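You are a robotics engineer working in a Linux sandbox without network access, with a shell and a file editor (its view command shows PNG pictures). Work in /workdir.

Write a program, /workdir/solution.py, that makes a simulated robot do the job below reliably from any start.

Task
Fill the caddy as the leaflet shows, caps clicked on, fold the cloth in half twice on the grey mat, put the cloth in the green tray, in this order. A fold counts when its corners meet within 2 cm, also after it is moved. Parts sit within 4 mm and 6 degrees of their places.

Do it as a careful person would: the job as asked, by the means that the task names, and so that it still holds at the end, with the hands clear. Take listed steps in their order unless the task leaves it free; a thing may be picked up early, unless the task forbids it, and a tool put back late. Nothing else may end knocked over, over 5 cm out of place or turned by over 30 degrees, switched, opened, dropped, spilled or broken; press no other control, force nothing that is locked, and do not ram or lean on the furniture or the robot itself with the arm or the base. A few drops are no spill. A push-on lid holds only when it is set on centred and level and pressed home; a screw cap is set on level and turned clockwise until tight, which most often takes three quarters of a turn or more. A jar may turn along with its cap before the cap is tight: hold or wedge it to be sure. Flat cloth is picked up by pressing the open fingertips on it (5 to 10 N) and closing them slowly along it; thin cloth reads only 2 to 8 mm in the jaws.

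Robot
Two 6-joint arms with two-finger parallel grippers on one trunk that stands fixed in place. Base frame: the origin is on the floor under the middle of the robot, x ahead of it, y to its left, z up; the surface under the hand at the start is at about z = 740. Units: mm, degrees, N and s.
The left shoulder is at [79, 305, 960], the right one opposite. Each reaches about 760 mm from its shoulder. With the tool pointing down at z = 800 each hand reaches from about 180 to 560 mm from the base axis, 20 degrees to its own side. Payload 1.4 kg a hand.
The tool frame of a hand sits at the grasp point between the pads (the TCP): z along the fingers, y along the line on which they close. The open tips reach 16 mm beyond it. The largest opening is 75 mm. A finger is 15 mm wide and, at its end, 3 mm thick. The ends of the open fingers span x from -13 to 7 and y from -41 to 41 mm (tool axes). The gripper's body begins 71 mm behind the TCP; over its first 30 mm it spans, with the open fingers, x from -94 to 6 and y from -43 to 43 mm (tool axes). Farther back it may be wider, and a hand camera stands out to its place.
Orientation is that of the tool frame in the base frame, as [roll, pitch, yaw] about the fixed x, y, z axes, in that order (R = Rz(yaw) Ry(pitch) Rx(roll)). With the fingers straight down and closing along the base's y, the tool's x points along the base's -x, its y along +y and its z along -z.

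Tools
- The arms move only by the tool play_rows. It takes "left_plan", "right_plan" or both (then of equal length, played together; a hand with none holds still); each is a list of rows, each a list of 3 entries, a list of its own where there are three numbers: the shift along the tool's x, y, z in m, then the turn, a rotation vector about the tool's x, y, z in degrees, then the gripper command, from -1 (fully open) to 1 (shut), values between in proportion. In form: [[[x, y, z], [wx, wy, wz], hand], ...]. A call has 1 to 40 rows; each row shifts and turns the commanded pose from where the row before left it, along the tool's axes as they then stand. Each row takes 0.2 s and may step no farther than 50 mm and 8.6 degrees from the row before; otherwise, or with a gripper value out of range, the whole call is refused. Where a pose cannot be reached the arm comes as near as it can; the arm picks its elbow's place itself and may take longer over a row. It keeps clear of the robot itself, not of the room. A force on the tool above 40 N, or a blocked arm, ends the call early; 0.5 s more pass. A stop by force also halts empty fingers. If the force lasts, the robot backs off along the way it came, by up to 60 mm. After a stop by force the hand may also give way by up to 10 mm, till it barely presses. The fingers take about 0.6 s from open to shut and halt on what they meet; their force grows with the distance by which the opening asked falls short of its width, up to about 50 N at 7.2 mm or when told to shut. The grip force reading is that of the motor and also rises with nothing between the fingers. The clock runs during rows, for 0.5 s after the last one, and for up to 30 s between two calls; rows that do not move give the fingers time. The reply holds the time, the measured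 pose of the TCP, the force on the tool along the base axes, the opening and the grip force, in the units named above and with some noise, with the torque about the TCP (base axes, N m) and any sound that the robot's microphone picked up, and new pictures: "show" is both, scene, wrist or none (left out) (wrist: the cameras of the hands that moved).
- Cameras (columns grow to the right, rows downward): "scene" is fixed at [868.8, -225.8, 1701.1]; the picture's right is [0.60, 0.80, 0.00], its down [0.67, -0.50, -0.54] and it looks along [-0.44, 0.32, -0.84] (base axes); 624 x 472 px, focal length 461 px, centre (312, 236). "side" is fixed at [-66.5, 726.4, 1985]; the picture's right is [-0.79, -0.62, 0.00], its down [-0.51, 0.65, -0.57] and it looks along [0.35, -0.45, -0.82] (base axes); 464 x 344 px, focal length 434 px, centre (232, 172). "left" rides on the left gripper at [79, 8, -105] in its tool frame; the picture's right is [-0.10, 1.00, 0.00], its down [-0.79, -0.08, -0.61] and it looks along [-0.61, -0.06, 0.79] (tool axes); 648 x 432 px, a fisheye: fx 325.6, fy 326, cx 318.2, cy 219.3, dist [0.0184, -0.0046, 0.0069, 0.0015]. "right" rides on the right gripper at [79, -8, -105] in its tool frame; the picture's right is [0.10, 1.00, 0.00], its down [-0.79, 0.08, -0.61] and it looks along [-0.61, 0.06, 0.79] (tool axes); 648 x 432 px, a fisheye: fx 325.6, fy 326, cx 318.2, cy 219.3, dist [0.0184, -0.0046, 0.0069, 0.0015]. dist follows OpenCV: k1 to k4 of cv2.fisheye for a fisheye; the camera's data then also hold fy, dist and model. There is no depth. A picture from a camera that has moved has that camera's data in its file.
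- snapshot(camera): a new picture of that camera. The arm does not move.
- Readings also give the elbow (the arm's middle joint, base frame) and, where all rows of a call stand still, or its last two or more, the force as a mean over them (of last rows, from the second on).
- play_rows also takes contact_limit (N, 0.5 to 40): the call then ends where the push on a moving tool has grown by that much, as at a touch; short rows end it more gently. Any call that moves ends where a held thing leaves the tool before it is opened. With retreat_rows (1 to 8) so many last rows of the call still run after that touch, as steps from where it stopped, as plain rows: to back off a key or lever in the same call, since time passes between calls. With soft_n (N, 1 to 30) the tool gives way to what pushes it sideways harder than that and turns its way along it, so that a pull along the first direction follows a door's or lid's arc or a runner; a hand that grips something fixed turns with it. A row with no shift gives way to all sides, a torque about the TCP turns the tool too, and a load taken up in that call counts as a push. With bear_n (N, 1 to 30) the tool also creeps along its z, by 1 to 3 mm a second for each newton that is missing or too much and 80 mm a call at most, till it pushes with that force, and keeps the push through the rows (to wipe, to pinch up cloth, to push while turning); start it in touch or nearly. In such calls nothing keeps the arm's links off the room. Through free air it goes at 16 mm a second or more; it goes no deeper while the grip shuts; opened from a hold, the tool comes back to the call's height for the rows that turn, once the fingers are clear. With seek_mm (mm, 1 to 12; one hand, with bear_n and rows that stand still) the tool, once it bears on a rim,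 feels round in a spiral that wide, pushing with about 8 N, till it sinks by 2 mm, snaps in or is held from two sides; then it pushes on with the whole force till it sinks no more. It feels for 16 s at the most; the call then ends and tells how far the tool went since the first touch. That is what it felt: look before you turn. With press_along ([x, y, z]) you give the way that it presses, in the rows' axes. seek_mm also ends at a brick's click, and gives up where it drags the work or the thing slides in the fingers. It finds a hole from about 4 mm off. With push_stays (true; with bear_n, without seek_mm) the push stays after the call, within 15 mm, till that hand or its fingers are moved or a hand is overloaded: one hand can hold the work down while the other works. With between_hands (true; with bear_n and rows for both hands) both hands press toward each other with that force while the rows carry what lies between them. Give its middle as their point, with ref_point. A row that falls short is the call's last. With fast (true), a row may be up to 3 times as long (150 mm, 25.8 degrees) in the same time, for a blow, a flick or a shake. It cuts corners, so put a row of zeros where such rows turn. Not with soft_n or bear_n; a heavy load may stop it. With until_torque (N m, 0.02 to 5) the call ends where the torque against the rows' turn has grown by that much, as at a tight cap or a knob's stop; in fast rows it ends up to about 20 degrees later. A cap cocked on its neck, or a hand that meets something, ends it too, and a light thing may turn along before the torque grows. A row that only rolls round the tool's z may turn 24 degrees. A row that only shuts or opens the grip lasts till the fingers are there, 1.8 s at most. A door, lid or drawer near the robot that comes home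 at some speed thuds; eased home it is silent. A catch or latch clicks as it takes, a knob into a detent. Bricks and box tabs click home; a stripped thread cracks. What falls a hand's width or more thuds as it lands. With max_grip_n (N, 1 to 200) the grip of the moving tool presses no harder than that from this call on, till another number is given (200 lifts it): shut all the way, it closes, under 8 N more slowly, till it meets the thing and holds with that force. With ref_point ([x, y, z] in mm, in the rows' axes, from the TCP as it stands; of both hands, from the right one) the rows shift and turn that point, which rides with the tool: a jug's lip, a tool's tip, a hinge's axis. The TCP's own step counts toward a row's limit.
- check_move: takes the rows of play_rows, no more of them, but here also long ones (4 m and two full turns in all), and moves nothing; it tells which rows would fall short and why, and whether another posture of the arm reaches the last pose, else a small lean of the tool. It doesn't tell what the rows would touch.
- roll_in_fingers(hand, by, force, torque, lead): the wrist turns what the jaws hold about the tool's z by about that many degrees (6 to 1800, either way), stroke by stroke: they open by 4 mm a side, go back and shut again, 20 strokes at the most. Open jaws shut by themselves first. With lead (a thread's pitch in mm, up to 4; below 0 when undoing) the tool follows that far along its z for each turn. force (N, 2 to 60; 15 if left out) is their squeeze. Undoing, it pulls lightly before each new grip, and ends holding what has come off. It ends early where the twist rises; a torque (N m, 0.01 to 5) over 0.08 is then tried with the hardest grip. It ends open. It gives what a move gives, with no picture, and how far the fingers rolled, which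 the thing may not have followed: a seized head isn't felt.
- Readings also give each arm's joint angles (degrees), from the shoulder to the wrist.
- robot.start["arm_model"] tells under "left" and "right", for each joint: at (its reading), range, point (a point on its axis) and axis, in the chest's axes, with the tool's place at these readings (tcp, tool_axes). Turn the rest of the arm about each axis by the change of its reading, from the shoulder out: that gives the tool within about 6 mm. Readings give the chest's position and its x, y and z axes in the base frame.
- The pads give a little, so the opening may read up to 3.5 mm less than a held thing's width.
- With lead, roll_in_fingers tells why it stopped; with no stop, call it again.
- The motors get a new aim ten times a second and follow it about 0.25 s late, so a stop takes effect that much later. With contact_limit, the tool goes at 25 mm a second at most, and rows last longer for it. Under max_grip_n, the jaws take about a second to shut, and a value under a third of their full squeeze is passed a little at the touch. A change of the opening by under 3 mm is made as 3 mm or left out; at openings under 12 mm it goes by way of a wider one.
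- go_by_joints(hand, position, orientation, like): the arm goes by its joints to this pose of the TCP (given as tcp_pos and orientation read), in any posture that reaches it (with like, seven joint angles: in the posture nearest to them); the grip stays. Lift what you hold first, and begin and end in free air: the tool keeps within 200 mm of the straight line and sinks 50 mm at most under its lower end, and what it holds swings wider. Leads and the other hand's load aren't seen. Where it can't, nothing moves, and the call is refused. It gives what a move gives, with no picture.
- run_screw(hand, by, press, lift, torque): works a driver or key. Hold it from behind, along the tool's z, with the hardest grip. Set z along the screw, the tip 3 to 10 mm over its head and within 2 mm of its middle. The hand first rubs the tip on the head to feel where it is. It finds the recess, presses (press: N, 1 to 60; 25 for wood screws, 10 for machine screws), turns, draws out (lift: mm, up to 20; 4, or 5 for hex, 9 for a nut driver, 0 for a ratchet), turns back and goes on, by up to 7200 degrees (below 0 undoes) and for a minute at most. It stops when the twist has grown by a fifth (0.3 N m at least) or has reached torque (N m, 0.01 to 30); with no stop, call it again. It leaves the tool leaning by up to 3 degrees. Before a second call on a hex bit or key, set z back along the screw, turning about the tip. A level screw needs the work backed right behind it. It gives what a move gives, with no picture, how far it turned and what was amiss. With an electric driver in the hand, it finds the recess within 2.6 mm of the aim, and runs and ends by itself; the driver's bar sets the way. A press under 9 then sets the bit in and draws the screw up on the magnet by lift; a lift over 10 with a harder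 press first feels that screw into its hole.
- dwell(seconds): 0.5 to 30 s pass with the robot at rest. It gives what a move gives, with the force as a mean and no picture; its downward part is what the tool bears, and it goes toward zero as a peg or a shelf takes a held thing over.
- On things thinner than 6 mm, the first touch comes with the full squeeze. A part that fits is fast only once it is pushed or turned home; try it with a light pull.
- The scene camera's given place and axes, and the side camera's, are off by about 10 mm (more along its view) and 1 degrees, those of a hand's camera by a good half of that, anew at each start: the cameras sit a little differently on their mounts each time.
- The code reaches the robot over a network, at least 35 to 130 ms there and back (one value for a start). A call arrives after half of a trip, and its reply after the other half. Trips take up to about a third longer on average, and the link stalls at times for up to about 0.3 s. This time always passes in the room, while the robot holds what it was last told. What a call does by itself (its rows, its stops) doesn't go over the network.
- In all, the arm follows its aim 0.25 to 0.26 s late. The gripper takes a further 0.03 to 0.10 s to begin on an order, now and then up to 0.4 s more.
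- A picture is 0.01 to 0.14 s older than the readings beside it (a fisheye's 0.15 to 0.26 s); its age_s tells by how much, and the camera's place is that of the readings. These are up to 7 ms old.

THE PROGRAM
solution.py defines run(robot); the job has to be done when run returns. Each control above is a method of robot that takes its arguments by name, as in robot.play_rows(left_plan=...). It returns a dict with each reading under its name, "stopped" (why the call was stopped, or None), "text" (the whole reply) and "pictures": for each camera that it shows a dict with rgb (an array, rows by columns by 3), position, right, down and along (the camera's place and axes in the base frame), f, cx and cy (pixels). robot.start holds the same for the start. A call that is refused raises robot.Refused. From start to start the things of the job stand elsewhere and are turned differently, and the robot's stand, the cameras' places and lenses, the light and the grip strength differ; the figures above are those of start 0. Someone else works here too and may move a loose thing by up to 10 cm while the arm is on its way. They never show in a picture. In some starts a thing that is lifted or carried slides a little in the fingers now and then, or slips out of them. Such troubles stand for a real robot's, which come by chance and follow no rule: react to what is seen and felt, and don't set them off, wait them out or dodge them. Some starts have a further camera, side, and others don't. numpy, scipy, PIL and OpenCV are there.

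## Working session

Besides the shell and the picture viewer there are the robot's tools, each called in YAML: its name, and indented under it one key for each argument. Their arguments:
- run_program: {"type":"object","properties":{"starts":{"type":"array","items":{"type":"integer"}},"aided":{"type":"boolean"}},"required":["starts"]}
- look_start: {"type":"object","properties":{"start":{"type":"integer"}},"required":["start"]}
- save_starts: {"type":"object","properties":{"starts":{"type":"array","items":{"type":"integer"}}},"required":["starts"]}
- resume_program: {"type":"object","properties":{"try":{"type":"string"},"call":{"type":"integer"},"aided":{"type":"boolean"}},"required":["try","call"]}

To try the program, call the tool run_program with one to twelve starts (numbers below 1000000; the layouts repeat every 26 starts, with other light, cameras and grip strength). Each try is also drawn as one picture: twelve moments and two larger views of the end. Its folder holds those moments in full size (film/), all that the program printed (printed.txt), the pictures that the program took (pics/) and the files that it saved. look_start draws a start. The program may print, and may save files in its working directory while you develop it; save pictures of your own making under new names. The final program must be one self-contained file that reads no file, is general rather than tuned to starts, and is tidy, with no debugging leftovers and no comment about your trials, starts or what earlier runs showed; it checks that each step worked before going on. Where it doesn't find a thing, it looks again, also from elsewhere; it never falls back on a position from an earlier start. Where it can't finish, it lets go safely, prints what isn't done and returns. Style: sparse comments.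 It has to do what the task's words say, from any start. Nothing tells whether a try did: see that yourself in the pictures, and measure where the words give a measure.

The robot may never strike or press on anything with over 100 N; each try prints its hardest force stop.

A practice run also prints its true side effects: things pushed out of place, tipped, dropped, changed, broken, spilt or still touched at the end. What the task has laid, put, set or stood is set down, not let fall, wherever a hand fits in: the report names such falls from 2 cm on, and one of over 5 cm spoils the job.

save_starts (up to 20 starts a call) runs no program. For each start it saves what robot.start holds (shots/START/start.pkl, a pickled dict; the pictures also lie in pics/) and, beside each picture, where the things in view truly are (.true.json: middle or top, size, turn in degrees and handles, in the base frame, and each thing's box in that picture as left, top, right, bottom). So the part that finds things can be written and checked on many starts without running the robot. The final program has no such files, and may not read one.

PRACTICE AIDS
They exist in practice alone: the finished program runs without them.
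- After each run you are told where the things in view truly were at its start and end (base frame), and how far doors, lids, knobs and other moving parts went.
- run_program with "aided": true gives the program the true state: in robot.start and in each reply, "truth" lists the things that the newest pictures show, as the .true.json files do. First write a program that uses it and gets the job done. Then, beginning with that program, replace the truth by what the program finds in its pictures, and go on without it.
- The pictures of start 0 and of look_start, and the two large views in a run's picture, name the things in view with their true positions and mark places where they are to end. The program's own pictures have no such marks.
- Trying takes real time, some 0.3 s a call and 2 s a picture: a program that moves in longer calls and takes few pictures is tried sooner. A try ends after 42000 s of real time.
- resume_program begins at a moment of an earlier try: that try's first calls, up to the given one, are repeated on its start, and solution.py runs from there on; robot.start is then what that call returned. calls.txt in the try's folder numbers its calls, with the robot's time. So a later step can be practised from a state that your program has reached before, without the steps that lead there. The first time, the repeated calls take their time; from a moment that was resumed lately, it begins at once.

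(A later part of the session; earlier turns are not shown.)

run_program:
  starts: [48,66,73,1025,59,49,76,51,27,38,44,77]
  aided: true

```text
start 48: the program ran to its end; ended at 1214 s after 630 calls; force stops 0; side effects: none; picture: runs/165_start48/film.png
truly, at the start (base frame, mm): marker caddy middle [589.0, 200.0, 763.0], turned -90.0 degrees; black marker middle [423.0, 297.0, 755.0], turned -90.0 degrees; blue marker middle [423.0, 385.0, 755.0], turned -90.0 degrees; red marker middle [423.0, 255.0, 755.0], turned -90.0 degrees; green marker middle [423.0, 341.0, 755.0], turned -90.0 degrees; board eraser middle [595.0, 369.0, 755.0], turned -155.0 degrees; board spray bottle middle [480.0, 180.0, 798.0], turned -35.0 degrees; black marker cap middle [350.0, 95.0, 750.0], turned 29.0 degrees; blue marker cap middle [322.0, 309.0, 750.0], turned 0.0 degrees; red marker cap middle [674.0, 239.0, 750.0], turned 13.0 degrees; green marker cap middle [475.0, 123.0, 750.0], turned -176.0 degrees; cloth middle [582.0, -85.0, 744.0], its own corners [[408.0, 44.0, 743.0], [451.0, -259.0, 743.0], [755.0, -209.0, 741.0], [715.0, 77.0, 743.0]], 99% lying open; grey mat top [534.0, -105.0, 742.0], turned -90.0 degrees; tray top [609.0, -443.0, 744.0], turned -91.0 degrees
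truly, at the end (base frame, mm): marker caddy middle [589.0, 200.0, 763.0], turned -90.0 degrees; black marker middle [618.0, 265.0, 810.0], turned -63.0 degrees; blue marker middle [619.0, 222.0, 810.0], turned -100.0 degrees; red marker middle [618.0, 179.0, 810.0], turned -117.0 degrees; green marker middle [618.0, 134.0, 810.0], turned -55.0 degrees; board eraser middle [569.0, 227.0, 761.0], turned 90.0 degrees; board spray bottle middle [569.0, 140.0, 804.0], turned -86.0 degrees; black marker cap middle [618.0, 265.0, 864.0], turned -179.0 degrees; blue marker cap middle [619.0, 222.0, 864.0], turned 171.0 degrees; red marker cap middle [618.0, 179.0, 864.0], turned -180.0 degrees; green marker cap middle [618.0, 134.0, 864.0], turned -118.0 degrees; cloth middle [606.0, -459.0, 748.0], its own corners [[675.0, -536.0, 761.0], [673.0, -533.0, 759.0], [678.0, -518.0, 754.0], [676.0, -531.0, 763.0]], 26% lying open; grey mat top [534.0, -105.0, 742.0], turned -90.0 degrees; tray top [599.0, -443.0, 744.0], turned -92.0 degrees
calls 630 real 1787

start 66: the program ran to its end; ended at 1320 s after 645 calls; force stops 0; side effects: none; picture: runs/165_start66/film.png
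truly, at the start (base frame, mm): marker caddy middle [522.0, 297.0, 763.0], turned -86.0 degrees; black marker middle [373.0, 347.0, 755.0], turned -90.0 degrees; blue marker middle [373.0, 435.0, 755.0], turned -90.0 degrees; red marker middle [373.0, 305.0, 755.0], turned -90.0 degrees; green marker middle [373.0, 391.0, 755.0], turned -90.0 degrees; board eraser middle [652.0, 215.0, 755.0], turned -85.0 degrees; board spray bottle middle [535.0, 440.0, 798.0], turned 80.0 degrees; black marker cap middle [367.0, 246.0, 750.0], turned -37.0 degrees; blue marker cap middle [290.0, 194.0, 750.0], turned 41.0 degrees; red marker cap middle [377.0, 160.0, 750.0], turned 153.0 degrees; green marker cap middle [428.0, 218.0, 750.0], turned -153.0 degrees; cloth middle [520.0, -78.0, 744.0], its own corners [[362.0, 70.0, 743.0], [370.0, -235.0, 743.0], [678.0, -221.0, 743.0], [671.0, 67.0, 743.0]], 99% lying open; grey mat top [484.0, -55.0, 742.0], turned -90.0 degrees; tray top [715.0, -398.0, 744.0], turned -92.0 degrees
truly, at the end (base frame, mm): marker caddy middle [521.0, 297.0, 763.0], turned -86.0 degrees; black marker middle [547.0, 365.0, 810.0], turned -96.0 degrees; blue marker middle [551.0, 320.0, 810.0], turned -61.0 degrees; red marker middle [552.0, 278.0, 810.0], turned -132.0 degrees; green marker middle [555.0, 233.0, 810.0], turned -40.0 degrees; board eraser middle [499.0, 321.0, 761.0], turned -85.0 degrees; board spray bottle middle [505.0, 236.0, 804.0], turned 63.0 degrees; black marker cap middle [547.0, 365.0, 864.0], turned 155.0 degrees; blue marker cap middle [551.0, 320.0, 864.0], turned 165.0 degrees; red marker cap middle [552.0, 278.0, 864.0], turned -136.0 degrees; green marker cap middle [555.0, 233.0, 864.0], turned -124.0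 degrees; cloth middle [695.0, -410.0, 748.0], its own corners [[765.0, -484.0, 751.0], [765.0, -485.0, 749.0], [766.0, -482.0, 745.0], [764.0, -483.0, 753.0]], 26% lying open; grey mat top [484.0, -55.0, 742.0], turned -90.0 degrees; tray top [691.0, -398.0, 744.0], turned -93.0 degrees
calls 645 real 1895

start 73: the program ran to its end; ended at 1231 s after 627 calls; force stops 0; side effects: none; picture: runs/165_start73/film.png
truly, at the start (base frame, mm): marker caddy middle [605.0, 261.0, 763.0], turned -141.0 degrees; black marker middle [373.0, 347.0, 755.0], turned -90.0 degrees; blue marker middle [373.0, 435.0, 755.0], turned -90.0 degrees; red marker middle [373.0, 305.0, 755.0], turned -90.0 degrees; green marker middle [373.0, 391.0, 755.0], turned -90.0 degrees; board eraser middle [635.0, 418.0, 755.0], turned -29.0 degrees; board spray bottle middle [365.0, 224.0, 798.0], turned 97.0 degrees; black marker cap middle [474.0, 282.0, 750.0], turned 130.0 degrees; blue marker cap middle [299.0, 168.0, 750.0], turned -164.0 degrees; red marker cap middle [459.0, 169.0, 750.0], turned 7.0 degrees; green marker cap middle [377.0, 165.0, 750.0], turned 116.0 degrees; cloth middle [524.0, -80.0, 744.0], its own corners [[355.0, 56.0, 743.0], [386.0, -248.0, 743.0], [692.0, -211.0, 741.0], [663.0, 76.0, 743.0]], 99% lying open; grey mat top [484.0, -55.0, 742.0], turned -90.0 degrees; tray top [708.0, -372.0, 744.0], turned -86.0 degrees
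truly, at the end (base frame, mm): marker caddy middle [605.0, 261.0, 763.0], turned -141.0 degrees; black marker middle [675.0, 280.0, 810.0], turned -129.0 degrees; blue marker middle [641.0, 253.0, 810.0], turned -134.0 degrees; red marker middle [607.0, 224.0, 810.0], turned -145.0 degrees; green marker middle [574.0, 196.0, 810.0], turned -45.0 degrees; board eraser middle [612.0, 295.0, 761.0], turned 39.0 degrees; board spray bottle middle [547.0, 238.0, 804.0], turned -8.0 degrees; black marker cap middle [675.0, 280.0, 864.0], turned 118.0 degrees; blue marker cap middle [641.0, 253.0, 864.0], turned 146.0 degrees; red marker cap middle [607.0, 224.0, 864.0], turned 122.0 degrees; green marker cap middle [574.0, 196.0, 864.0], turned -106.0 degrees; cloth middle [702.0, -385.0, 747.0], its own corners [[769.0, -459.0, 749.0], [777.0, -461.0, 748.0], [777.0, -451.0, 748.0], [770.0, -456.0, 750.0]], 28% lying open; grey mat top [484.0, -55.0, 742.0], turned -90.0 degrees; tray top [692.0, -375.0, 744.0], turned -87.0 degrees
calls 627 real 1785

start 1025: the program ran to its end; ended at 1464 s after 713 calls; force stops 0; side effects: none; picture: runs/165_start1025/film.png
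truly, at the start (base frame, mm): marker caddy middle [539.0, 300.0, 763.0], turned -90.0 degrees; black marker middle [373.0, 397.0, 755.0], turned -90.0 degrees; blue marker middle [373.0, 485.0, 755.0], turned -90.0 degrees; red marker middle [373.0, 355.0, 755.0], turned -90.0 degrees; green marker middle [373.0, 441.0, 755.0], turned -90.0 degrees; board eraser middle [629.0, 298.0, 755.0], turned -92.0 degrees; board spray bottle middle [408.0, 210.0, 798.0], turned -75.0 degrees; black marker cap middle [654.0, 428.0, 750.0], turned -149.0 degrees; blue marker cap middle [272.0, 336.0, 750.0], turned 53.0 degrees; red marker cap middle [321.0, 265.0, 750.0], turned 180.0 degrees; green marker cap middle [325.0, 205.0, 750.0], turned -41.0 degrees; cloth middle [458.0, 2.0, 744.0], its own corners [[303.0, 154.0, 743.0], [305.0, -152.0, 743.0], [613.0, -145.0, 743.0], [612.0, 144.0, 743.0]], 100% lying open; grey mat top [484.0, -5.0, 742.0], turned -90.0 degrees; tray top [663.0, -322.0, 744.0], turned -97.0 degrees
truly, at the end (base frame, mm): marker caddy middle [505.0, 303.0, 763.0], turned -90.0 degrees; black marker middle [534.0, 369.0, 810.0], turned -125.0 degrees; blue marker middle [535.0, 325.0, 810.0], turned -115.0 degrees; red marker middle [536.0, 281.0, 810.0], turned -142.0 degrees; green marker middle [535.0, 238.0, 810.0], turned -43.0 degrees; board eraser middle [484.0, 331.0, 761.0], turned 90.0 degrees; board spray bottle middle [487.0, 241.0, 804.0], turned -66.0 degrees; black marker cap middle [534.0, 369.0, 864.0], turned 120.0 degrees; blue marker cap middle [535.0, 325.0, 864.0], turned 160.0 degrees; red marker cap middle [536.0, 281.0, 864.0], turned 173.0 degrees; green marker cap middle [535.0, 238.0, 864.0], turned -156.0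 degrees; cloth middle [659.0, -334.0, 749.0], its own corners [[723.0, -409.0, 753.0], [725.0, -411.0, 752.0], [724.0, -411.0, 746.0], [725.0, -405.0, 752.0]], 26% lying open; grey mat top [484.0, -5.0, 742.0], turned -90.0 degrees; tray top [658.0, -321.0, 744.0], turned -96.0 degrees
calls 713 real 2032

start 59: the program ran to its end; ended at 1253 s after 613 calls; force stops 0; side effects: none; picture: runs/165_start59/film.png
truly, at the start (base frame, mm): marker caddy middle [600.0, 240.0, 763.0], turned -34.0 degrees; black marker middle [373.0, 347.0, 755.0], turned -90.0 degrees; blue marker middle [373.0, 435.0, 755.0], turned -90.0 degrees; red marker middle [373.0, 305.0, 755.0], turned -90.0 degrees; green marker middle [373.0, 391.0, 755.0], turned -90.0 degrees; board eraser middle [492.0, 425.0, 755.0], turned 103.0 degrees; board spray bottle middle [419.0, 254.0, 798.0], turned -165.0 degrees; black marker cap middle [304.0, 213.0, 750.0], turned -160.0 degrees; blue marker cap middle [267.0, 444.0, 750.0], turned -97.0 degrees; red marker cap middle [596.0, 382.0, 750.0], turned 16.0 degrees; green marker cap middle [416.0, 181.0, 750.0], turned -50.0 degrees; cloth middle [500.0, -75.0, 744.0], its own corners [[331.0, 61.0, 743.0], [363.0, -243.0, 743.0], [669.0, -206.0, 743.0], [639.0, 81.0, 743.0]], 99% lying open; grey mat top [484.0, -55.0, 742.0], turned -90.0 degrees; tray top [533.0, -362.0, 744.0], turned -83.0 degrees
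truly, at the end (base frame, mm): marker caddy middle [600.0, 240.0, 763.0], turned -34.0 degrees; black marker middle [562.0, 302.0, 810.0], turned -35.0 degrees; blue marker middle [598.0, 277.0, 810.0], turned -54.0 degrees; red marker middle [635.0, 253.0, 810.0], turned -38.0 degrees; green marker middle [672.0, 229.0, 810.0], turned -55.0 degrees; board eraser middle [568.0, 239.0, 761.0], turned 146.0 degrees; board spray bottle middle [637.0, 189.0, 804.0], turned 173.0 degrees; black marker cap middle [562.0, 302.0, 864.0], turned 149.0 degrees; blue marker cap middle [598.0, 277.0, 864.0], turned -121.0 degrees; red marker cap middle [635.0, 253.0, 864.0], turned -135.0 degrees; green marker cap middle [672.0, 229.0, 864.0], turned -131.0 degrees; cloth middle [536.0, -372.0, 748.0], its own corners [[604.0, -444.0, 749.0], [605.0, -447.0, 747.0], [605.0, -446.0, 745.0], [602.0, -441.0, 751.0]], 26% lying open; grey mat top [484.0, -55.0, 742.0], turned -90.0 degrees; tray top [535.0, -359.0, 744.0], turned -93.0 degrees
calls 613 real 1816

start 49: the program ran to its end; ended at 1483 s after 790 calls; force stops 0; side effects: none; picture: runs/165_start49/film.png
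truly, at the start (base frame, mm): marker caddy middle [540.0, 184.0, 763.0], turned -91.0 degrees; black marker middle [373.0, 297.0, 755.0], turned -90.0 degrees; blue marker middle [373.0, 385.0, 755.0], turned -90.0 degrees; red marker middle [373.0, 255.0, 755.0], turned -90.0 degrees; green marker middle [373.0, 341.0, 755.0], turned -90.0 degrees; board eraser middle [633.0, 368.0, 755.0], turned -149.0 degrees; board spray bottle middle [518.0, 320.0, 798.0], turned -155.0 degrees; black marker cap middle [306.0, 106.0, 750.0], turned 169.0 degrees; blue marker cap middle [408.0, 153.0, 750.0], turned 133.0 degrees; red marker cap middle [688.0, 108.0, 750.0], turned 177.0 degrees; green marker cap middle [425.0, 99.0, 750.0], turned -174.0 degrees; cloth middle [439.0, -120.0, 744.0], its own corners [[269.0, 13.0, 741.0], [304.0, -290.0, 743.0], [609.0, -248.0, 743.0], [576.0, 38.0, 743.0]], 99% lying open; grey mat top [484.0, -105.0, 742.0], turned -90.0 degrees; tray top [595.0, -416.0, 744.0], turned -98.0 degrees
truly, at the end (base frame, mm): marker caddy middle [540.0, 184.0, 763.0], turned -91.0 degrees; black marker middle [571.0, 249.0, 810.0], turned -87.0 degrees; blue marker middle [571.0, 206.0, 810.0], turned -63.0 degrees; red marker middle [570.0, 160.0, 810.0], turned -84.0 degrees; green marker middle [569.0, 118.0, 810.0], turned -35.0 degrees; board eraser middle [520.0, 210.0, 761.0], turned 89.0 degrees; board spray bottle middle [517.0, 122.0, 804.0], turned -35.0 degrees; black marker cap middle [571.0, 249.0, 864.0], turned 180.0 degrees; blue marker cap middle [571.0, 206.0, 864.0], turned -152.0 degrees; red marker cap middle [570.0, 160.0, 864.0], turned 158.0 degrees; green marker cap middle [569.0, 118.0, 864.0], turned -140.0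 degrees; cloth middle [587.0, -429.0, 754.0], its own corners [[641.0, -500.0, 748.0], [646.0, -512.0, 755.0], [643.0, -509.0, 745.0], [641.0, -500.0, 750.0]], 24% lying open; grey mat top [484.0, -105.0, 742.0], turned -90.0 degrees; tray top [580.0, -418.0, 744.0], turned -98.0 degrees
calls 790 real 2102

start 76: the program ran to its end; ended at 1224 s after 616 calls; force stops 0; side effects: none; picture: runs/165_start76/film.png
truly, at the start (base frame, mm): marker caddy middle [494.0, 211.0, 763.0], turned -103.0 degrees; black marker middle [323.0, 297.0, 755.0], turned -90.0 degrees; blue marker middle [323.0, 385.0, 755.0], turned -90.0 degrees; red marker middle [323.0, 255.0, 755.0], turned -90.0 degrees; green marker middle [323.0, 341.0, 755.0], turned -90.0 degrees; board eraser middle [544.0, 371.0, 755.0], turned -23.0 degrees; board spray bottle middle [612.0, 156.0, 798.0], turned 4.0 degrees; black marker cap middle [314.0, 115.0, 750.0], turned 28.0 degrees; blue marker cap middle [235.0, 128.0, 750.0], turned -21.0 degrees; red marker cap middle [294.0, 151.0, 750.0], turned -113.0 degrees; green marker cap middle [276.0, 432.0, 750.0], turned -65.0 degrees; cloth middle [481.0, -129.0, 744.0], its own corners [[315.0, 10.0, 743.0], [340.0, -294.0, 743.0], [647.0, -263.0, 741.0], [623.0, 24.0, 743.0]], 99% lying open; grey mat top [434.0, -105.0, 742.0], turned -90.0 degrees; tray top [644.0, -424.0, 744.0], turned -105.0 degrees; leaflet middle [771.0, 180.0, 873.0], turned -95.0 degrees
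truly, at the end (base frame, mm): marker caddy middle [494.0, 211.0, 763.0], turned -103.0 degrees; black marker middle [539.0, 269.0, 810.0], turned -130.0 degrees; blue marker middle [529.0, 225.0, 810.0], turned -66.0 degrees; red marker middle [519.0, 183.0, 810.0], turned -76.0 degrees; green marker middle [509.0, 141.0, 810.0], turned -58.0 degrees; board eraser middle [480.0, 244.0, 761.0], turned 77.0 degrees; board spray bottle middle [460.0, 157.0, 804.0], turned -49.0 degrees; black marker cap middle [539.0, 269.0, 864.0], turned 128.0 degrees; blue marker cap middle [529.0, 225.0, 864.0], turned 147.0 degrees; red marker cap middle [519.0, 183.0, 864.0], turned -158.0 degrees; green marker cap middle [509.0, 141.0, 864.0], turned -154.0 degrees; cloth middle [638.0, -444.0, 748.0], its own corners [[675.0, -539.0, 751.0], [675.0, -539.0, 750.0], [684.0, -525.0, 745.0], [660.0, -524.0, 767.0]], 27% lying open; grey mat top [434.0, -105.0, 742.0], turned -90.0 degrees; tray top [630.0, -424.0, 744.0], turned -106.0 degrees
calls 616 real 1777

start 51: the program ran to its end; ended at 1369 s after 768 calls; force stops 1, the hardest at 72 N; side effects: none; picture: runs/165_start51/film.png
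truly, at the start (base frame, mm): marker caddy middle [531.0, 236.0, 763.0], turned -93.0 degrees; black marker middle [373.0, 347.0, 755.0], turned -90.0 degrees; blue marker middle [373.0, 435.0, 755.0], turned -90.0 degrees; red marker middle [373.0, 305.0, 755.0], turned -90.0 degrees; green marker middle [373.0, 391.0, 755.0], turned -90.0 degrees; board eraser middle [633.0, 394.0, 755.0], turned -176.0 degrees; board spray bottle middle [641.0, 237.0, 798.0], turned -132.0 degrees; black marker cap middle [423.0, 211.0, 750.0], turned -44.0 degrees; blue marker cap middle [662.0, 304.0, 750.0], turned 117.0 degrees; red marker cap middle [472.0, 390.0, 750.0], turned 93.0 degrees; green marker cap middle [269.0, 402.0, 750.0], turned 58.0 degrees; cloth middle [486.0, -24.0, 744.0], its own corners [[313.0, 106.0, 743.0], [355.0, -197.0, 743.0], [659.0, -149.0, 743.0], [619.0, 137.0, 743.0]], 99% lying open; grey mat top [484.0, -55.0, 742.0], turned -90.0 degrees; tray top [612.0, -365.0, 744.0], turned -86.0 degrees
truly, at the end (base frame, mm): marker caddy middle [533.0, 236.0, 763.0], turned -93.0 degrees; black marker middle [567.0, 300.0, 810.0], turned -127.0 degrees; blue marker middle [564.0, 256.0, 810.0], turned -106.0 degrees; red marker middle [562.0, 213.0, 810.0], turned -145.0 degrees; green marker middle [559.0, 169.0, 810.0], turned -61.0 degrees; board eraser middle [515.0, 265.0, 761.0], turned 87.0 degrees; board spray bottle middle [511.0, 175.0, 804.0], turned -169.0 degrees; black marker cap middle [567.0, 300.0, 864.0], turned 119.0 degrees; blue marker cap middle [564.0, 256.0, 864.0], turned -173.0 degrees; red marker cap middle [562.0, 213.0, 864.0], turned 165.0 degrees; green marker cap middle [559.0, 169.0, 864.0], turned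 -161.0 degrees; cloth middle [598.0, -386.0, 750.0], its own corners [[676.0, -451.0, 746.0], [670.0, -447.0, 748.0], [672.0, -453.0, 746.0], [677.0, -449.0, 754.0]], 26% lying open; grey mat top [484.0, -55.0, 742.0], turned -90.0 degrees; tray top [594.0, -378.0, 744.0], turned -89.0 degrees
calls 768 real 1989

start 27: the program ran to its end; ended at 1603 s after 896 calls; force stops 0; side effects: none; picture: runs/165_start27/film.png
truly, at the start (base frame, mm): marker caddy middle [689.0, 77.0, 763.0], turned -174.0 degrees; black marker middle [473.0, 147.0, 755.0], turned -90.0 degrees; blue marker middle [473.0, 235.0, 755.0], turned -90.0 degrees; red marker middle [473.0, 105.0, 755.0], turned -90.0 degrees; green marker middle [473.0, 191.0, 755.0], turned -90.0 degrees; board eraser middle [657.0, 225.0, 755.0], turned -103.0 degrees; board spray bottle middle [375.0, -120.0, 798.0], turned -109.0 degrees; black marker cap middle [454.0, 25.0, 750.0], turned 161.0 degrees; blue marker cap middle [392.0, -14.0, 750.0], turned -91.0 degrees; red marker cap middle [631.0, -65.0, 752.0], turned -139.0 degrees; green marker cap middle [362.0, 231.0, 750.0], turned 118.0 degrees; cloth middle [613.0, -254.0, 744.0], its own corners [[433.0, -133.0, 743.0], [491.0, -433.0, 743.0], [792.0, -370.0, 741.0], [738.0, -86.0, 743.0]], 99% lying open; grey mat top [584.0, -255.0, 742.0], turned -90.0 degrees; tray top [654.0, -588.0, 744.0], turned -84.0 degrees
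truly, at the end (base frame, mm): marker caddy middle [690.0, 77.0, 763.0], turned -173.0 degrees; black marker middle [760.0, 54.0, 810.0], turned -130.0 degrees; blue marker middle [715.0, 49.0, 810.0], turned -122.0 degrees; red marker middle [673.0, 44.0, 810.0], turned -73.0 degrees; green marker middle [628.0, 39.0, 810.0], turned -67.0 degrees; board eraser middle [715.0, 98.0, 761.0], turned -173.0 degrees; board spray bottle middle [628.0, 90.0, 804.0], turned -48.0 degrees; black marker cap middle [760.0, 54.0, 864.0], turned 148.0 degrees; blue marker cap middle [715.0, 49.0, 864.0], turned 154.0 degrees; red marker cap middle [673.0, 44.0, 864.0], turned 165.0 degrees; green marker cap middle [628.0, 39.0, 864.0], turned 117.0 degrees; cloth middle [647.0, -593.0, 748.0], its own corners [[687.0, -685.0, 753.0], [708.0, -681.0, 747.0], [710.0, -674.0, 745.0], [693.0, -671.0, 754.0]], 28% lying open; grey mat top [584.0, -255.0, 742.0], turned -90.0 degrees; tray top [641.0, -586.0, 744.0], turned -93.0 degrees
calls 896 real 2220

start 38: the program ran to its end; ended at 1552 s after 759 calls; force stops 0; side effects: none; picture: runs/165_start38/film.png
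truly, at the start (base frame, mm): marker caddy middle [571.0, 362.0, 763.0], turned -6.0 degrees; black marker middle [423.0, 497.0, 755.0], turned -90.0 degrees; blue marker middle [423.0, 585.0, 755.0], turned -90.0 degrees; red marker middle [423.0, 455.0, 755.0], turned -90.0 degrees; green marker middle [423.0, 541.0, 755.0], turned -90.0 degrees; board eraser middle [563.0, 501.0, 755.0], turned -7.0 degrees; board spray bottle middle [325.0, 233.0, 798.0], turned 72.0 degrees; black marker cap middle [327.0, 352.0, 750.0], turned 163.0 degrees; blue marker cap middle [429.0, 307.0, 750.0], turned -158.0 degrees; red marker cap middle [325.0, 452.0, 750.0], turned -124.0 degrees; green marker cap middle [723.0, 469.0, 750.0], turned -174.0 degrees; cloth middle [534.0, 95.0, 744.0], its own corners [[363.0, 227.0, 743.0], [400.0, -76.0, 743.0], [705.0, -32.0, 743.0], [670.0, 253.0, 743.0]], 99% lying open; grey mat top [534.0, 95.0, 742.0], turned -90.0 degrees; tray top [695.0, -223.0, 744.0], turned -107.0 degrees
truly, at the end (base frame, mm): marker caddy middle [552.0, 329.0, 764.0], turned -7.0 degrees; black marker middle [490.0, 368.0, 810.0], turned -52.0 degrees; blue marker middle [535.0, 363.0, 810.0], turned -146.0 degrees; red marker middle [577.0, 357.0, 810.0], turned -142.0 degrees; green marker middle [622.0, 353.0, 810.0], turned -131.0 degrees; board eraser middle [522.0, 313.0, 763.0], turned -7.0 degrees; board spray bottle middle [610.0, 302.0, 806.0], turned -149.0 degrees; black marker cap middle [491.0, 369.0, 865.0], turned -107.0 degrees; blue marker cap middle [535.0, 364.0, 865.0], turned -118.0 degrees; red marker cap middle [577.0, 358.0, 865.0], turned -107.0 degrees; green marker cap middle [622.0, 354.0, 865.0], turned 135.0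 degrees; cloth middle [663.0, -264.0, 756.0], its own corners [[739.0, -329.0, 746.0], [722.0, -340.0, 753.0], [718.0, -342.0, 745.0], [734.0, -332.0, 749.0]], 21% lying open; grey mat top [534.0, 95.0, 742.0], turned -90.0 degrees; tray top [671.0, -225.0, 744.0], turned -107.0 degrees
STUCK the cloth does not lie in the tray
calls 759 real 2346

start 44: the program ran to its end; ended at 1470 s after 741 calls; force stops 0; side effects: none; picture: runs/165_start44/film.png
truly, at the start (base frame, mm): marker caddy middle [691.0, 256.0, 763.0], turned 2.0 degrees; black marker middle [473.0, 397.0, 755.0], turned -90.0 degrees; blue marker middle [473.0, 485.0, 755.0], turned -90.0 degrees; red marker middle [473.0, 355.0, 755.0], turned -90.0 degrees; green marker middle [473.0, 441.0, 755.0], turned -90.0 degrees; board eraser middle [718.0, 420.0, 755.0], turned 51.0 degrees; board spray bottle middle [516.0, 222.0, 798.0], turned 91.0 degrees; black marker cap middle [392.0, 222.0, 750.0], turned -145.0 degrees; blue marker cap middle [440.0, 222.0, 750.0], turned -79.0 degrees; red marker cap middle [358.0, 466.0, 750.0], turned -42.0 degrees; green marker cap middle [533.0, 302.0, 750.0], turned -52.0 degrees; cloth middle [584.0, -5.0, 744.0], its own corners [[413.0, 127.0, 743.0], [450.0, -176.0, 743.0], [755.0, -132.0, 743.0], [720.0, 153.0, 743.0]], 99% lying open; grey mat top [584.0, -5.0, 742.0], turned -90.0 degrees; tray top [759.0, -339.0, 744.0], turned -96.0 degrees
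truly, at the end (base frame, mm): marker caddy middle [691.0, 256.0, 763.0], turned 2.0 degrees; black marker middle [624.0, 284.0, 810.0], turned -132.0 degrees; blue marker middle [668.0, 285.0, 810.0], turned -150.0 degrees; red marker middle [711.0, 287.0, 810.0], turned -133.0 degrees; green marker middle [755.0, 289.0, 810.0], turned -126.0 degrees; board eraser middle [663.0, 234.0, 768.0], turned 4.0 degrees; board spray bottle middle [751.0, 237.0, 804.0], turned 114.0 degrees; black marker cap middle [624.0, 284.0, 864.0], turned 151.0 degrees; blue marker cap middle [668.0, 285.0, 864.0], turned -167.0 degrees; red marker cap middle [711.0, 287.0, 864.0], turned 172.0 degrees; green marker cap middle [755.0, 289.0, 864.0], turned 162.0 degrees; cloth middle [745.0, -350.0, 748.0], its own corners [[811.0, -425.0, 750.0], [811.0, -429.0, 749.0], [810.0, -425.0, 746.0], [808.0, -423.0, 762.0]], 26% lying open; grey mat top [584.0, -5.0, 742.0], turned -90.0 degrees; tray top [734.0, -331.0, 744.0], turned -95.0 degrees
calls 741 real 2041

start 77: the program ran to its end; ended at 1282 s after 606 calls; force stops 0; side effects: none; picture: runs/165_start77/film.png
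truly, at the start (base frame, mm): marker caddy middle [531.0, 236.0, 763.0], turned -93.0 degrees; black marker middle [373.0, 347.0, 755.0], turned -90.0 degrees; blue marker middle [373.0, 435.0, 755.0], turned -90.0 degrees; red marker middle [373.0, 305.0, 755.0], turned -90.0 degrees; green marker middle [373.0, 391.0, 755.0], turned -90.0 degrees; board eraser middle [633.0, 394.0, 755.0], turned -176.0 degrees; board spray bottle middle [641.0, 237.0, 798.0], turned -132.0 degrees; black marker cap middle [423.0, 211.0, 750.0], turned -44.0 degrees; blue marker cap middle [662.0, 304.0, 750.0], turned 117.0 degrees; red marker cap middle [472.0, 390.0, 750.0], turned 93.0 degrees; green marker cap middle [269.0, 402.0, 750.0], turned 58.0 degrees; cloth middle [486.0, -24.0, 744.0], its own corners [[313.0, 106.0, 743.0], [355.0, -197.0, 743.0], [659.0, -149.0, 743.0], [619.0, 137.0, 743.0]], 99% lying open; grey mat top [484.0, -55.0, 742.0], turned -90.0 degrees; tray top [612.0, -365.0, 744.0], turned -86.0 degrees
truly, at the end (base frame, mm): marker caddy middle [531.0, 236.0, 763.0], turned -93.0 degrees; black marker middle [565.0, 300.0, 810.0], turned -120.0 degrees; blue marker middle [562.0, 256.0, 810.0], turned -67.0 degrees; red marker middle [561.0, 212.0, 810.0], turned -154.0 degrees; green marker middle [559.0, 169.0, 810.0], turned -58.0 degrees; board eraser middle [513.0, 262.0, 761.0], turned 87.0 degrees; board spray bottle middle [508.0, 178.0, 804.0], turned -171.0 degrees; black marker cap middle [565.0, 300.0, 864.0], turned 127.0 degrees; blue marker cap middle [562.0, 256.0, 864.0], turned -172.0 degrees; red marker cap middle [561.0, 212.0, 864.0], turned -164.0 degrees; green marker cap middle [559.0, 169.0, 864.0], turned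 -163.0 degrees; cloth middle [614.0, -385.0, 748.0], its own corners [[692.0, -451.0, 753.0], [689.0, -452.0, 752.0], [688.0, -450.0, 745.0], [692.0, -447.0, 754.0]], 26% lying open; grey mat top [484.0, -55.0, 742.0], turned -90.0 degrees; tray top [604.0, -372.0, 744.0], turned -88.0 degrees
calls 606 real 1799
```

```bash
cd /workdir; cat cad.py | head -40; python3 cad.py 165; ./uv.sh 165 FOLD_AGAIN gripped freed STOW; ./sm.sh 165 100 6 | head -60
```

```text
# cad.py RUN : true offsets of the parts in the caddy's frame at the end (aided runs)
from off import *
for d in sorted(glob.glob(f'runs/{sys.argv[1]}_start*')):
    T={}
    for n,_,_,r in load(d+'/log.pkl'):
        if len(sys.argv)>2 and n>int(sys.argv[2]): break
        for t in r.get('truth') or []: T[t['name']]=t
    c=T['marker caddy'];P=flat(*c['centre'][:2],740,c['yaw']).inv();s=''
    for name,seat in [(i+' marker',HOLES[i]) for i in INKS]+[('board eraser',POCKET),('board spray bottle',RING)]:
        m=P.carry(np.array([T[name]['centre']],float))[0]-seat; s+=' %.1f,%.1f/%s'%(m[0],m[1],T[name].get('tilt')) if norm(m[:2])<20 else ' -'
    print(d.split('start')[1],s)
1025  0.0,-1.0/0 0.0,0.0/0 0.0,1.0/0 -1.0,0.0/0 -1.0,-1.0/0 1.0,2.0/0
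27  -0.7,1.4/0 0.6,0.8/0 -1.1,0.7/0 0.2,0.2/0 -0.4,2.2/0 -1.0,-0.5/0
38  -0.3,1.2/1 1.0,1.7/1 -0.6,0.8/1 0.6,2.4/1 -0.8,0.5/1 -0.1,0.3/1
44  0.0,0.3/0 0.0,-0.2/0 -0.9,0.3/0 -0.9,0.7/0 -1.8,-1.0/20 -1.7,-1.1/0
48  1.0,-1.0/0 0.0,0.0/0 -1.0,-1.0/0 0.0,-1.0/0 0.0,0.0/0 -1.0,0.0/0
49  0.5,-0.1/0 -0.5,0.6/0 1.5,0.4/0 -0.5,0.1/0 1.4,-0.5/0 1.4,-1.9/0
51  0.3,0.6/0 0.4,-0.1/0 -0.5,0.2/0 -0.5,-0.5/0 -1.0,0.5/0 1.1,1.2/0
59  -0.2,0.2/0 -0.3,-0.4/0 -0.3,0.3/0 -0.2,1.1/0 1.0,1.3/0 -1.8,-1.6/0
66  -0.0,0.7/0 1.1,1.5/0 -0.9,-0.4/0 0.2,-0.5/0 1.5,-0.3/0 -1.3,-0.2/0
73  -0.4,-0.7/0 -0.9,-1.1/0 -0.3,0.0/0 -1.0,1.0/0 0.2,-2.0/0 -1.5,1.4/0
76  -0.6,0.8/0 0.5,1.0/0 -0.3,0.7/0 -1.2,0.4/0 -2.0,-1.1/0 -0.7,-1.0/0
77  0.3,0.6/0 0.4,-0.1/0 0.4,1.2/0 -0.6,1.5/0 2.0,0.7/0 -1.9,0.1/0
27: F1 1,-2|-4,3 F2 1,-5,3|4,14,0|-9,5,8 S20/20 gripped -1,1,18|1,1,0|-21,-2,22 S31/21 freed -3,10,20|-3,4,0|-18,21,19 S34/28 STOW 3,-25,8|6,-4,2|-8,-16,9 S27/25
38: F1 -7,-7|-7,5 F2 -2,2,3|-2,5,2|-6,6,5 S10/9 gripped -2,1,3|-1,1,2|-11,2,5 S12/11 gripped -3,-1,1|-2,2,0|-8,1,10 S13/8 gripped -2,2,6|-6,2,1|-9,4,6 S12/10 freed 1,-1,3|-7,3,-1|-5,1,5 S9/8 STUCK the cloth does not lie in the tray sto
44: F1 -2,-5|-7,5 F2 1,-4,5|-1,5,4|-7,6,17 S19/13 gripped -2,1,3|-1,1,2|-1,1,7 S7/2 freed -1,2,7|-1,1,6|-5,-1,18 S19/5 STOW 1,1,4|4,-1,3|-2,-1,16 S16/7
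48: F1 -2,-10|-8,0 F2 4,-9,10|0,-4,7|-2,-5,10 S14/10 gripped -5,-1,20|0,0,1|-8,-1,22 S23/8 freed 2,-5,16|-1,-1,9|-2,-1,18 S18/6 STOW 13,-13,7|9,-13,5|9,-9,9 S20/18
49: F1 -8,-9|-11,6 F2 -8,15,3|-2,-1,9|-8,8,6 S18/17 gripped -13,1,3|1,0,2|-13,1,4 S15/15 freed -12,4,4|-3,1,13|-15,5,6 S17/16 STOW -8,4,3|4,0,10|-8,4,5 S15/13
51: F1 -9,-8|-15,3 F2 3,-1,3|-5,1,2|-2,2,5 S8/8 gripped 0,0,2|-14,11,1|0,0,12 S21/18 freed 3,3,3|-7,3,1|1,6,8 S11/9 STOW 1,4,0|-6,2,2|0,7,8 S10/7
59: F1 -5,-9|-12,-2 F2 -3,-1,3|-4,1,2|-7,-10,4 S13/12 gripped -3,0,2|-3,0,1|-8,0,4 S9/8 freed -2,1,4|1,-1,2|-6,1,6 S8/7 STOW -2,1,4|1,-1,2|-6,1,6 S8/7
66: F1 -8,-7|-11,2 F2 -1,4,6|-2,-6,5|-2,5,10 S12/11 gripped 1,0,4|-1,0,2|0,0,5 S5/3 freed 2,-1,8|1,-2,6|3,3,9 S10/5 STOW 1,-2,6|1,-3,4|-1,-2,8 S8/3
73: F1 -10,-9|-12,-1 F2 -6,-13,4|4,-3,6|-6,0,4 S15/15 gripped -6,1,6|4,0,2|-6,1,18 S19/11 freed -1,-3,2|6,1,4|-2,1,5 S9/9 STOW 1,-11,1|8,-6,0|0,-8,2 S11/11
76: F1 -9,-11|-10,1 F2 4,-8,6|7,-7,5|-18,-6,15 S27/25 gripped 6,-2,9|5,-2,0|-26,-2,19 S36/33 freed 6,-8,4|6,-12,1|-14,-16,17 S27/22 STOW 5,-16,6|5,-16,5|-16,-18,22 S33/24
77: F1 -3,-9|-5,0 F2 1,6,8|0,-3,7|-2,2,11 S11/9 gripped 1,0,7|0,0,2|-1,0,8 S8/3 freed 4,2,9|3,0,8|1,4,10 S11/4 STOW 4,2,8|2,-1,7|1,5,9 S10/6
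1025: F1 -11,-6|-11,-0 F2 -5,-6,3|-3,0,3|-6,2,4 S9/9 gripped -6,0,3|-2,-1,2|-6,0,5 S8/6 freed -1,1,9|1,1,7|-4,4,8 S9/5 STOW -2,1,7|1,1,6|-4,4,6 S9/6
== runs/165_start1025
stand ['eraser'] 100 [33.1 23.4 19.2 22.6 33.2 33.7 24.1]
BRING caddy 80
stand ['eraser'] 100 [33.1 23.4 19.2 22.6 33.2 33.7 24.1]
red cap 2 347
   JUMP 388 board eraser [626. 297. 785.] [495. 475. 784.]
eraser 2 430
snap at: 15 12 15 15  last: checkpoint 713 stow
== runs/165_start27
black cap 2 291
   JUMP 460 board eraser [712.  99. 783.] [698.  97. 783.]
   JUMP 470 board eraser [701.  96. 784.] [702. 103. 784.]
   JUMP 487 board eraser [701. 103. 785.] [711. 104. 784.]
   JUMP 491 board eraser [709. 106. 792.] [698.  99. 791.]
   JUMP 506 board eraser [701. 103. 785.] [710. 103. 785.]
snap at: 12 15 15 12  last: checkpoint 896 stow
== runs/165_start38
stand ['green cap'] 100 [26.6 22.5 22.5]
BRING caddy 80
stand ['green cap'] 100 [26.6 22.5 22.5]
STUCK the cloth does not lie in the tray stow
snap at: 15 15 15 12  last: checkpoint 578 fold-again
== runs/165_start44
green cap 2 274
eraser 2 424
   STUCK no hand can bring the eraser to its place 432
eraser 3 433
   STUCK no hand can bring the eraser to its place 441
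eraser 4 442
snap at: 18 12 18 12  last: checkpoint 741 stow
== runs/165_start48
BRING red cap 80
   JUMP 135 red marker cap [377. 179. 750.] [397. 129. 750.]
   JUMP 562 tray [ 609. -443.  744.] [ 587. -432.  744.]
   JUMP 562 green tray [ 609. -443.  755.] [ 587. -432.  755.]
   JUMP 622 tray [ 585. -431.  744.] [ 599. -443.  744.]
   JUMP 622 green tray [ 585. -431.  755.] [ 599. -443.  755.]
snap at: 15 15 15 12  last: checkpoint 630 stow
== runs/165_start49
BRING red cap 80
   JUMP 90 red marker cap [688. 108. 750.] [693. 117. 750.]
   JUMP 410 board eraser [633. 368. 755.] [628. 374. 756.]
eraser 2 451
   JUMP 697 tray [ 594. -416.  744.] [ 560. -420.  744.]
   JUMP 697 green tray [ 594. -416.  755.] [ 560. -420.  755.]
snap at: 15 15 15 15  last: checkpoint 790 stow
== runs/165_start51
   STUCK stopped in row 1 (left hand): the force on the tool passed its limit at 72 N (the readings 
eraser 2 490
eraser 3 552
   JUMP 722 tray [ 612. -366.  744.] [ 565. -375.  744.]
   JUMP 722 green tray [ 612. -366.  755.] [ 565. -375.  755.]
   JUMP 760 tray [ 565. -375.  744.] [ 592. -378.  744.]
snap at: 15 12 15 15  last: checkpoint 768 stow
== runs/165_start59
red cap 2 289
   STUCK stopped in row 6 (left hand): the held thing left the tool; the commanded pose is now the m
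eraser 2 407
snap at: 18 15 15 15  last: checkpoint 613 stow
== runs/165_start66
```

```bash
cd /workdir && cat src/k_caddy.py; ./lg.sh 165_start44 'eraser' 60
```

```text
class Filler(Hands):
    """Fills the caddy: markers, then caps, then eraser and bottle."""

    def sequence(self):
        far = lambda thing: -norm((self.caddy.pose * Pose(HOLES[thing.colour])).p - SHOULDER['left'])
        return sorted(self.markers, key=far) + sorted(self.caps, key=far) + [self.eraser, self.bottle]

    @contextmanager
    def foreseen(self, things):
        """The table as it will be when these things are in their seats; their present places count as taken."""
        poses, fixtures = [thing.pose for thing in things], self.fixtures
        self.fixtures = fixtures + [solid for thing in things for solid in thing.solids()]
        for thing in things:
            thing.pose = self.seat(thing).poses()[0]
        try:
            yield
        finally:
            self.fixtures = fixtures
            for thing, pose in zip(things, poses):
                thing.pose = pose

    def taking(self, thing):
        return min([(options.cost[:, 0] + options.holds.cost).min() for options in self.takes(thing)] + [HOPELESS])

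    def seating(self, thing):
        with self.foreseen(self.markers + self.caps):
            holds = HOLDS[thing.shape]
            return min((self.leaves(self.left, thing, self.seat(thing), holds).cost.min(1) + holds.cost).min(), HOPELESS)

    def better_stands(self, home):
        """Better places for the empty caddy, close to its own, if it bars a thing or a seat; otherwise None."""
        tests = [(self.taking, thing) for thing in self.sequence() if thing.pose] + [(self.seating, self.eraser)]
        tests = [(test, thing) for test, thing in tests if test(thing) > 38]
        if not tests:
            return None
        solids, stand = self.fixtures[1:] + self.scenery([self.caddy]), self.caddy.pose
        present, better = sum(test(thing) for test, thing in tests), []
        for shift, yaw in product([0 * UP] + [30 * heading(way) for way in range(0, 360, 60)], (0, -20, 20)):
            self.caddy.pose = home.shifted(shift) * flat(0, 0, 0, yaw)
            balls = carry_balls(self.caddy.pose, CADDY.balls)
            if gap(solids, balls) > 6 and (carry_balls(self.mat.inv(), balls)[:, 1] - balls[:, 3]).min() > MAT_HALF - 15:
                cost = norm(shift) / 8 + abs(yaw) / 5 + sum(test(thing) for test, thing in tests)
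                better += [(self.caddy.pose, cost)] * bool(cost < present - 10)
        self.caddy.pose = stand
        log('stand', [thing.name for _, thing in tests], round(present), np.array([cost for _, cost in better]))  # dev
        return Seat(None, [pose for pose, _ in better], 0, np.array([cost for _, cost in better])) if better else None

    def clearing_ahead(self, thing):
        """A place for a thing that the markers, once they stand, would bar; otherwise None."""
        now, sequence = self.taking(thing), self.sequence()
        with self.foreseen(sequence[:sequence.index(thing)]):
            return self.clearings(thing, self.seat(thing)) if self.taking(thing) > max(now + 4, 18) else None

    def spot(self, thing):
        view = self.find(thing)
        if thing.shape is CAP:
            self.face_cap(thing, view)

    def rescue(self):
        """After a step that failed: lifts the hands clear, and puts down what they still hold."""
        for arm in self.arms:
            for attempt in range(3):
                with suppress(Stuck):
                    thing = arm.held
                    if thing:
                        self.grip(arm, 0, 2)
                    if thing and arm.opening < 9:
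                        thing.pose, arm.held = arm.tool() * arm.hold, None
                        thing.pose.p[2] = TABLE + 10
                    if arm.tool().p[2] < TABLE + 190:
                        with suppress(Stuck):
                            self.glide(arm, arm.tool().shifted(40 * UP), 10)
                    if arm.held:
                        self.put(arm, self.clearings(thing, self.seat(thing) if thing.shape in RESTS else None))
                    break

    def bring(self, thing, where):
        """Moves a thing that is in the way to the place that a function names, if it names one."""
        for attempt in range(3):
            try:
                if not (thing.pose and where()):
                    return
                log('BRING', thing.name, self.robot.n)  # dev
                self.spot(thing)
                seat = where()
                stance = seat and self.choose(thing, self.takes(thing), seat)[1]
                if stance:
                    self.take(thing, stance)
                    self.put(stance.arm, seat)
                    self.find(thing)
                return
            except Stuck as trouble:
                log('   STUCK', trouble, self.robot.n)  # dev
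                self.rescue()

    def sits(self, thing, view):
        """How surely a picture shows a thing in its seat; notes its pose if it has stuck at a slant."""
        seats = self.seat(thing).poses()[::6]
        seats = seats * flat(0, 0, 0, 180 * (thing.pose.R[:, 0] @ seats.R[0, :, 0] < 0))
        measure = lambda seat: fit(thing.shape, seat, [view], [3, 3, 3, 3, 3, 3], (10, 6, 3, 2), self.blockers(thing, view), about=thing.middle())
        pose, score = measure(seat := seats[0])
        if thing.shape is ERASER and score < .72:
            pose, score = max(map(measure, seats), key=lambda found: found[1])
            thing.pose = pose if score > .72 else thing.pose
        miss, tilt = (pose * Pose(thing.shape.middle)).p - (seat * Pose(thing.shape.middle)).p, np.degrees(norm(pose.R[:2, 2]))
        self.note('seated? %s tilt %.1f' % (miss, tilt), thing, pose, score)  # dev
        near = norm(miss[:2]) < 6.5 and -6 < miss[2] < 0 if thing.shape is CAP else norm(miss) < 4.5
        return (score - .3) * (score > .45 and tilt < 4.5 and near)

    def seated(self, thing):
        views, doubt = [], .42 * (thing.shape is ERASER)
        for _ in range(3):
            views.append(self.gaze(thing.middle(), 190., [thing], UP, unlike=views))
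            self.crop(views[-1], thing.middle(), 'check')  # dev
            if not self.refit(self.caddy, views[-1], least=.4, hidden_counts=True):
                self.find(self.caddy)
            elif (doubt := doubt - self.sits(thing, views[-1])) < 0:
                return True
        return False

    def place(self, thing):
        for attempt in range(9):
            log(thing.name, attempt, self.robot.n)  # dev
            try:
                if thing.clicked or thing.base and self.seated(thing):
                    return
                if any(arm.held for arm in self.arms):
                    raise Stuck('a hand is not free')
                self.spot(thing)
                goal = self.seat(thing)
                stance, seat = self.plan(thing, goal)
                log('   take', self.desc(stance), 'cost %.0f' % self.plan_cost, seat is goal)  # dev
                self.take(thing, stance)
                self.put(stance.arm, seat)
            except Stuck as trouble:
                log('   STUCK', trouble, self.robot.n)  # dev
                thing.failures += 1 + 2 * isinstance(trouble, Lost)
                self.rescue()
                if thing.failures > 5:
                    break
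        raise Stuck(f'the {thing.name} is not in its place')

    def make_room(self):
        """Sees to it that all things stay within reach while the caddy fills; twice, as one may be moved meanwhile."""
        for thing in [thing for thing in self.sequence() if not thing.pose]:
            with suppress(Stuck):
                self.find(thing)
        self.find(self.caddy)
        for home in [self.caddy.pose] * 2:
            self.bring(self.caddy, lambda: self.better_stands(home))
            for thing in self.caps + [self.eraser, self.bottle]:
                self.bring(thing, lambda: self.clearing_ahead(thing))

    def fill(self):
        self.make_room()
        for thing in self.sequence() + [self.eraser]:
            self.place(thing)
            self.mark(thing.name)  # dev
eraser 0 376; refit eraser 0.95 moved [-0.6 -1.1 0] err [-1 -0 1.1] tilt 0; take left tilt 48 q5 23 q6 -22 cost 37 False; refit eraser 0.90 moved [-0.3 0.9 -0.1] err [-1.3 0.9 1] tilt 0; gripped 45.3 of 44.5 miss [-5 -1.1 -0.2]; hold 0.78 [2.3 -1.7 0.7] [-0.8 0.3 -0.8] 45.3; put cost 23 left tilt 48 q5 20 q6 -20; lowered [0.2 0.1 1.5];eraser 1 395; refit eraser 0.90 moved [-0.8 4 -0.2] err [-0.5 1.1 0.3] tilt 0; take left tilt 48 q5 21 q6 -21 cost 20 True; refit eraser 0.90 moved [1.7 -0.9 -0.2] err [1.2 0.2 0.1] tilt 0; gripped 44.4 of 44.5 miss [3.1 0.3 1.6]; put cost 13 left tilt 49 q5 16 q6 -2; slid? 0.35 -> 0.75; hold 0.75 [-0 0 0] [0 0 0] 44.4; refit caddy 0.96 moved [0.2 2 0.2] err [-0.7 -0.1 1.1] tilt 0; slid? 0.60 -> 0.60; hold 0.60 [-1.1 0.4 -0.2] [0.1 -0.7 -0.3] 44.4; refit caddy 0.71 moved [-0.8 0.3 0.1] err [-1.5 0.2 1.1] tilt 0; miss [-2.5 -0.3 -7.1] skew 1.0; hold 0.66 [-1.2 0.3 -0.1] [-0 -0.6 -0.1] 44.4; refit caddy 0.75 moved [0.6 -1.3 -0.1] err [-0.9 -1.1 1] tilt 0; miss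 [-0.4 -0.1 0.2] skew 0.4; dip [-0.3 3.9 5.2] 3.1; dip [0.3 -1.1 2.8] 5.6; dip [0.2 -0.5 -0.3] 8.8; lowered [0.1 2 0.5]; lowered [-0.3 2 0.8];eraser 2 424; refit caddy 0.83 moved [-0.1 0.4 -0.2] err [-1 -0.6 0.8] tilt 0; seated? [1.1 -1.4 5.9] tilt 16.8 eraser 0.77 moved [0 0 0] err [2 -1.1 -1.9] tilt 20; refit caddy 0.81 moved [-1 0.2 0.1] err [-2 -0.4 0.9] tilt 0; seated? [-1.4 0.6 10.1] tilt 19.9 eraser 0.80 moved [0 0 0] err [-1.5 1 2.5] tilt 20; refit caddy 0.95 moved [0.8 -0 -0.5] err [-1.3 -0.4 0.4] tilt 0; seated? [-1.7 -0.3 9.3] tilt 20.9 eraser 0.95 moved [0 0 0] err [-1.1 0.2 1] tilt 20; refit eraser 0.97 moved [0.9 -0.3 0.4] err [-0.2 -0.1 1.4] tilt 20; STUCK no hand can bring the eraser to its place 432;eraser 3 433; refit caddy 0.81 moved [0.2 -0.3 0.3] err [-1.1 -0.7 0.6] tilt 0; seated? [0.5 -1.1 4] tilt 5.7 eraser 0.73 moved [1.3 -0.5 -5.7] err [1.3 -0.9 -3.9] tilt 20; refit caddy 0.90 moved [-0.2 0.3 0.3] err [-1.3 -0.3 0.9] tilt 0; seated? [-1.7 0.2 9.9] tilt 17.9 eraser 0.79 moved [0 0 0] err [-1.1 0.7 2.4] tilt 20; refit caddy 0.92 moved [0.6 -0.2 -0] err [-0.7 -0.5 0.9] tilt 0; seated? [-1.3 -0.6 7.3] tilt 5.2 eraser 0.74 moved [0.4 -0.7 -2.6] err [-0.1 -0.2 -0.3] tilt 20; refit eraser 0.92 moved [-0 -0.1 0.4] err [-0.5 0.4 2.7] tilt 20; STUCK no hand can bring the eraser to its place 441;eraser 4 442; refit caddy 0.80 moved [-0.5 -0 0.2] err [-1.2 -0.6 1.1] tilt 0; seated? [0.3 -2.1 2.6] tilt 1.6 eraser 0.79 moved [2 -2.2 -7.7] err [1 -1.9 -4.8] tilt 20;checkpoint 444 eraser;bottle 0 444; refit bottle 0.57 moved [0.3 0.2 0] err [0.3 0.4 1.4] tilt 0; refit bottle 0.77 moved [0.3 0.2 0.2] err [1 -0.2 0.4] tilt 0; take left tilt 72 q5 29 q6 -14 cost 10 True; refit bottle 0.84 moved [0.2 -0.1 1.2] err [1.2 -0.2 1.6] tilt 0; gripped 36.1 of 36.5 miss [-0.6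 0.3 -0.5]; put cost 5 left tilt 72 q5 43 q6 -20; hold 0.94 [0.6 -0.1 -0.2] [-0.2 -0.1 0.7] 36.1; unmoved? 0.74 / 0.62 [-3.5 -1 1.2]; refit caddy 0.74 moved [-0 0.3 0.1] err [-1.2 -0.3 1.2] tilt 0;
```

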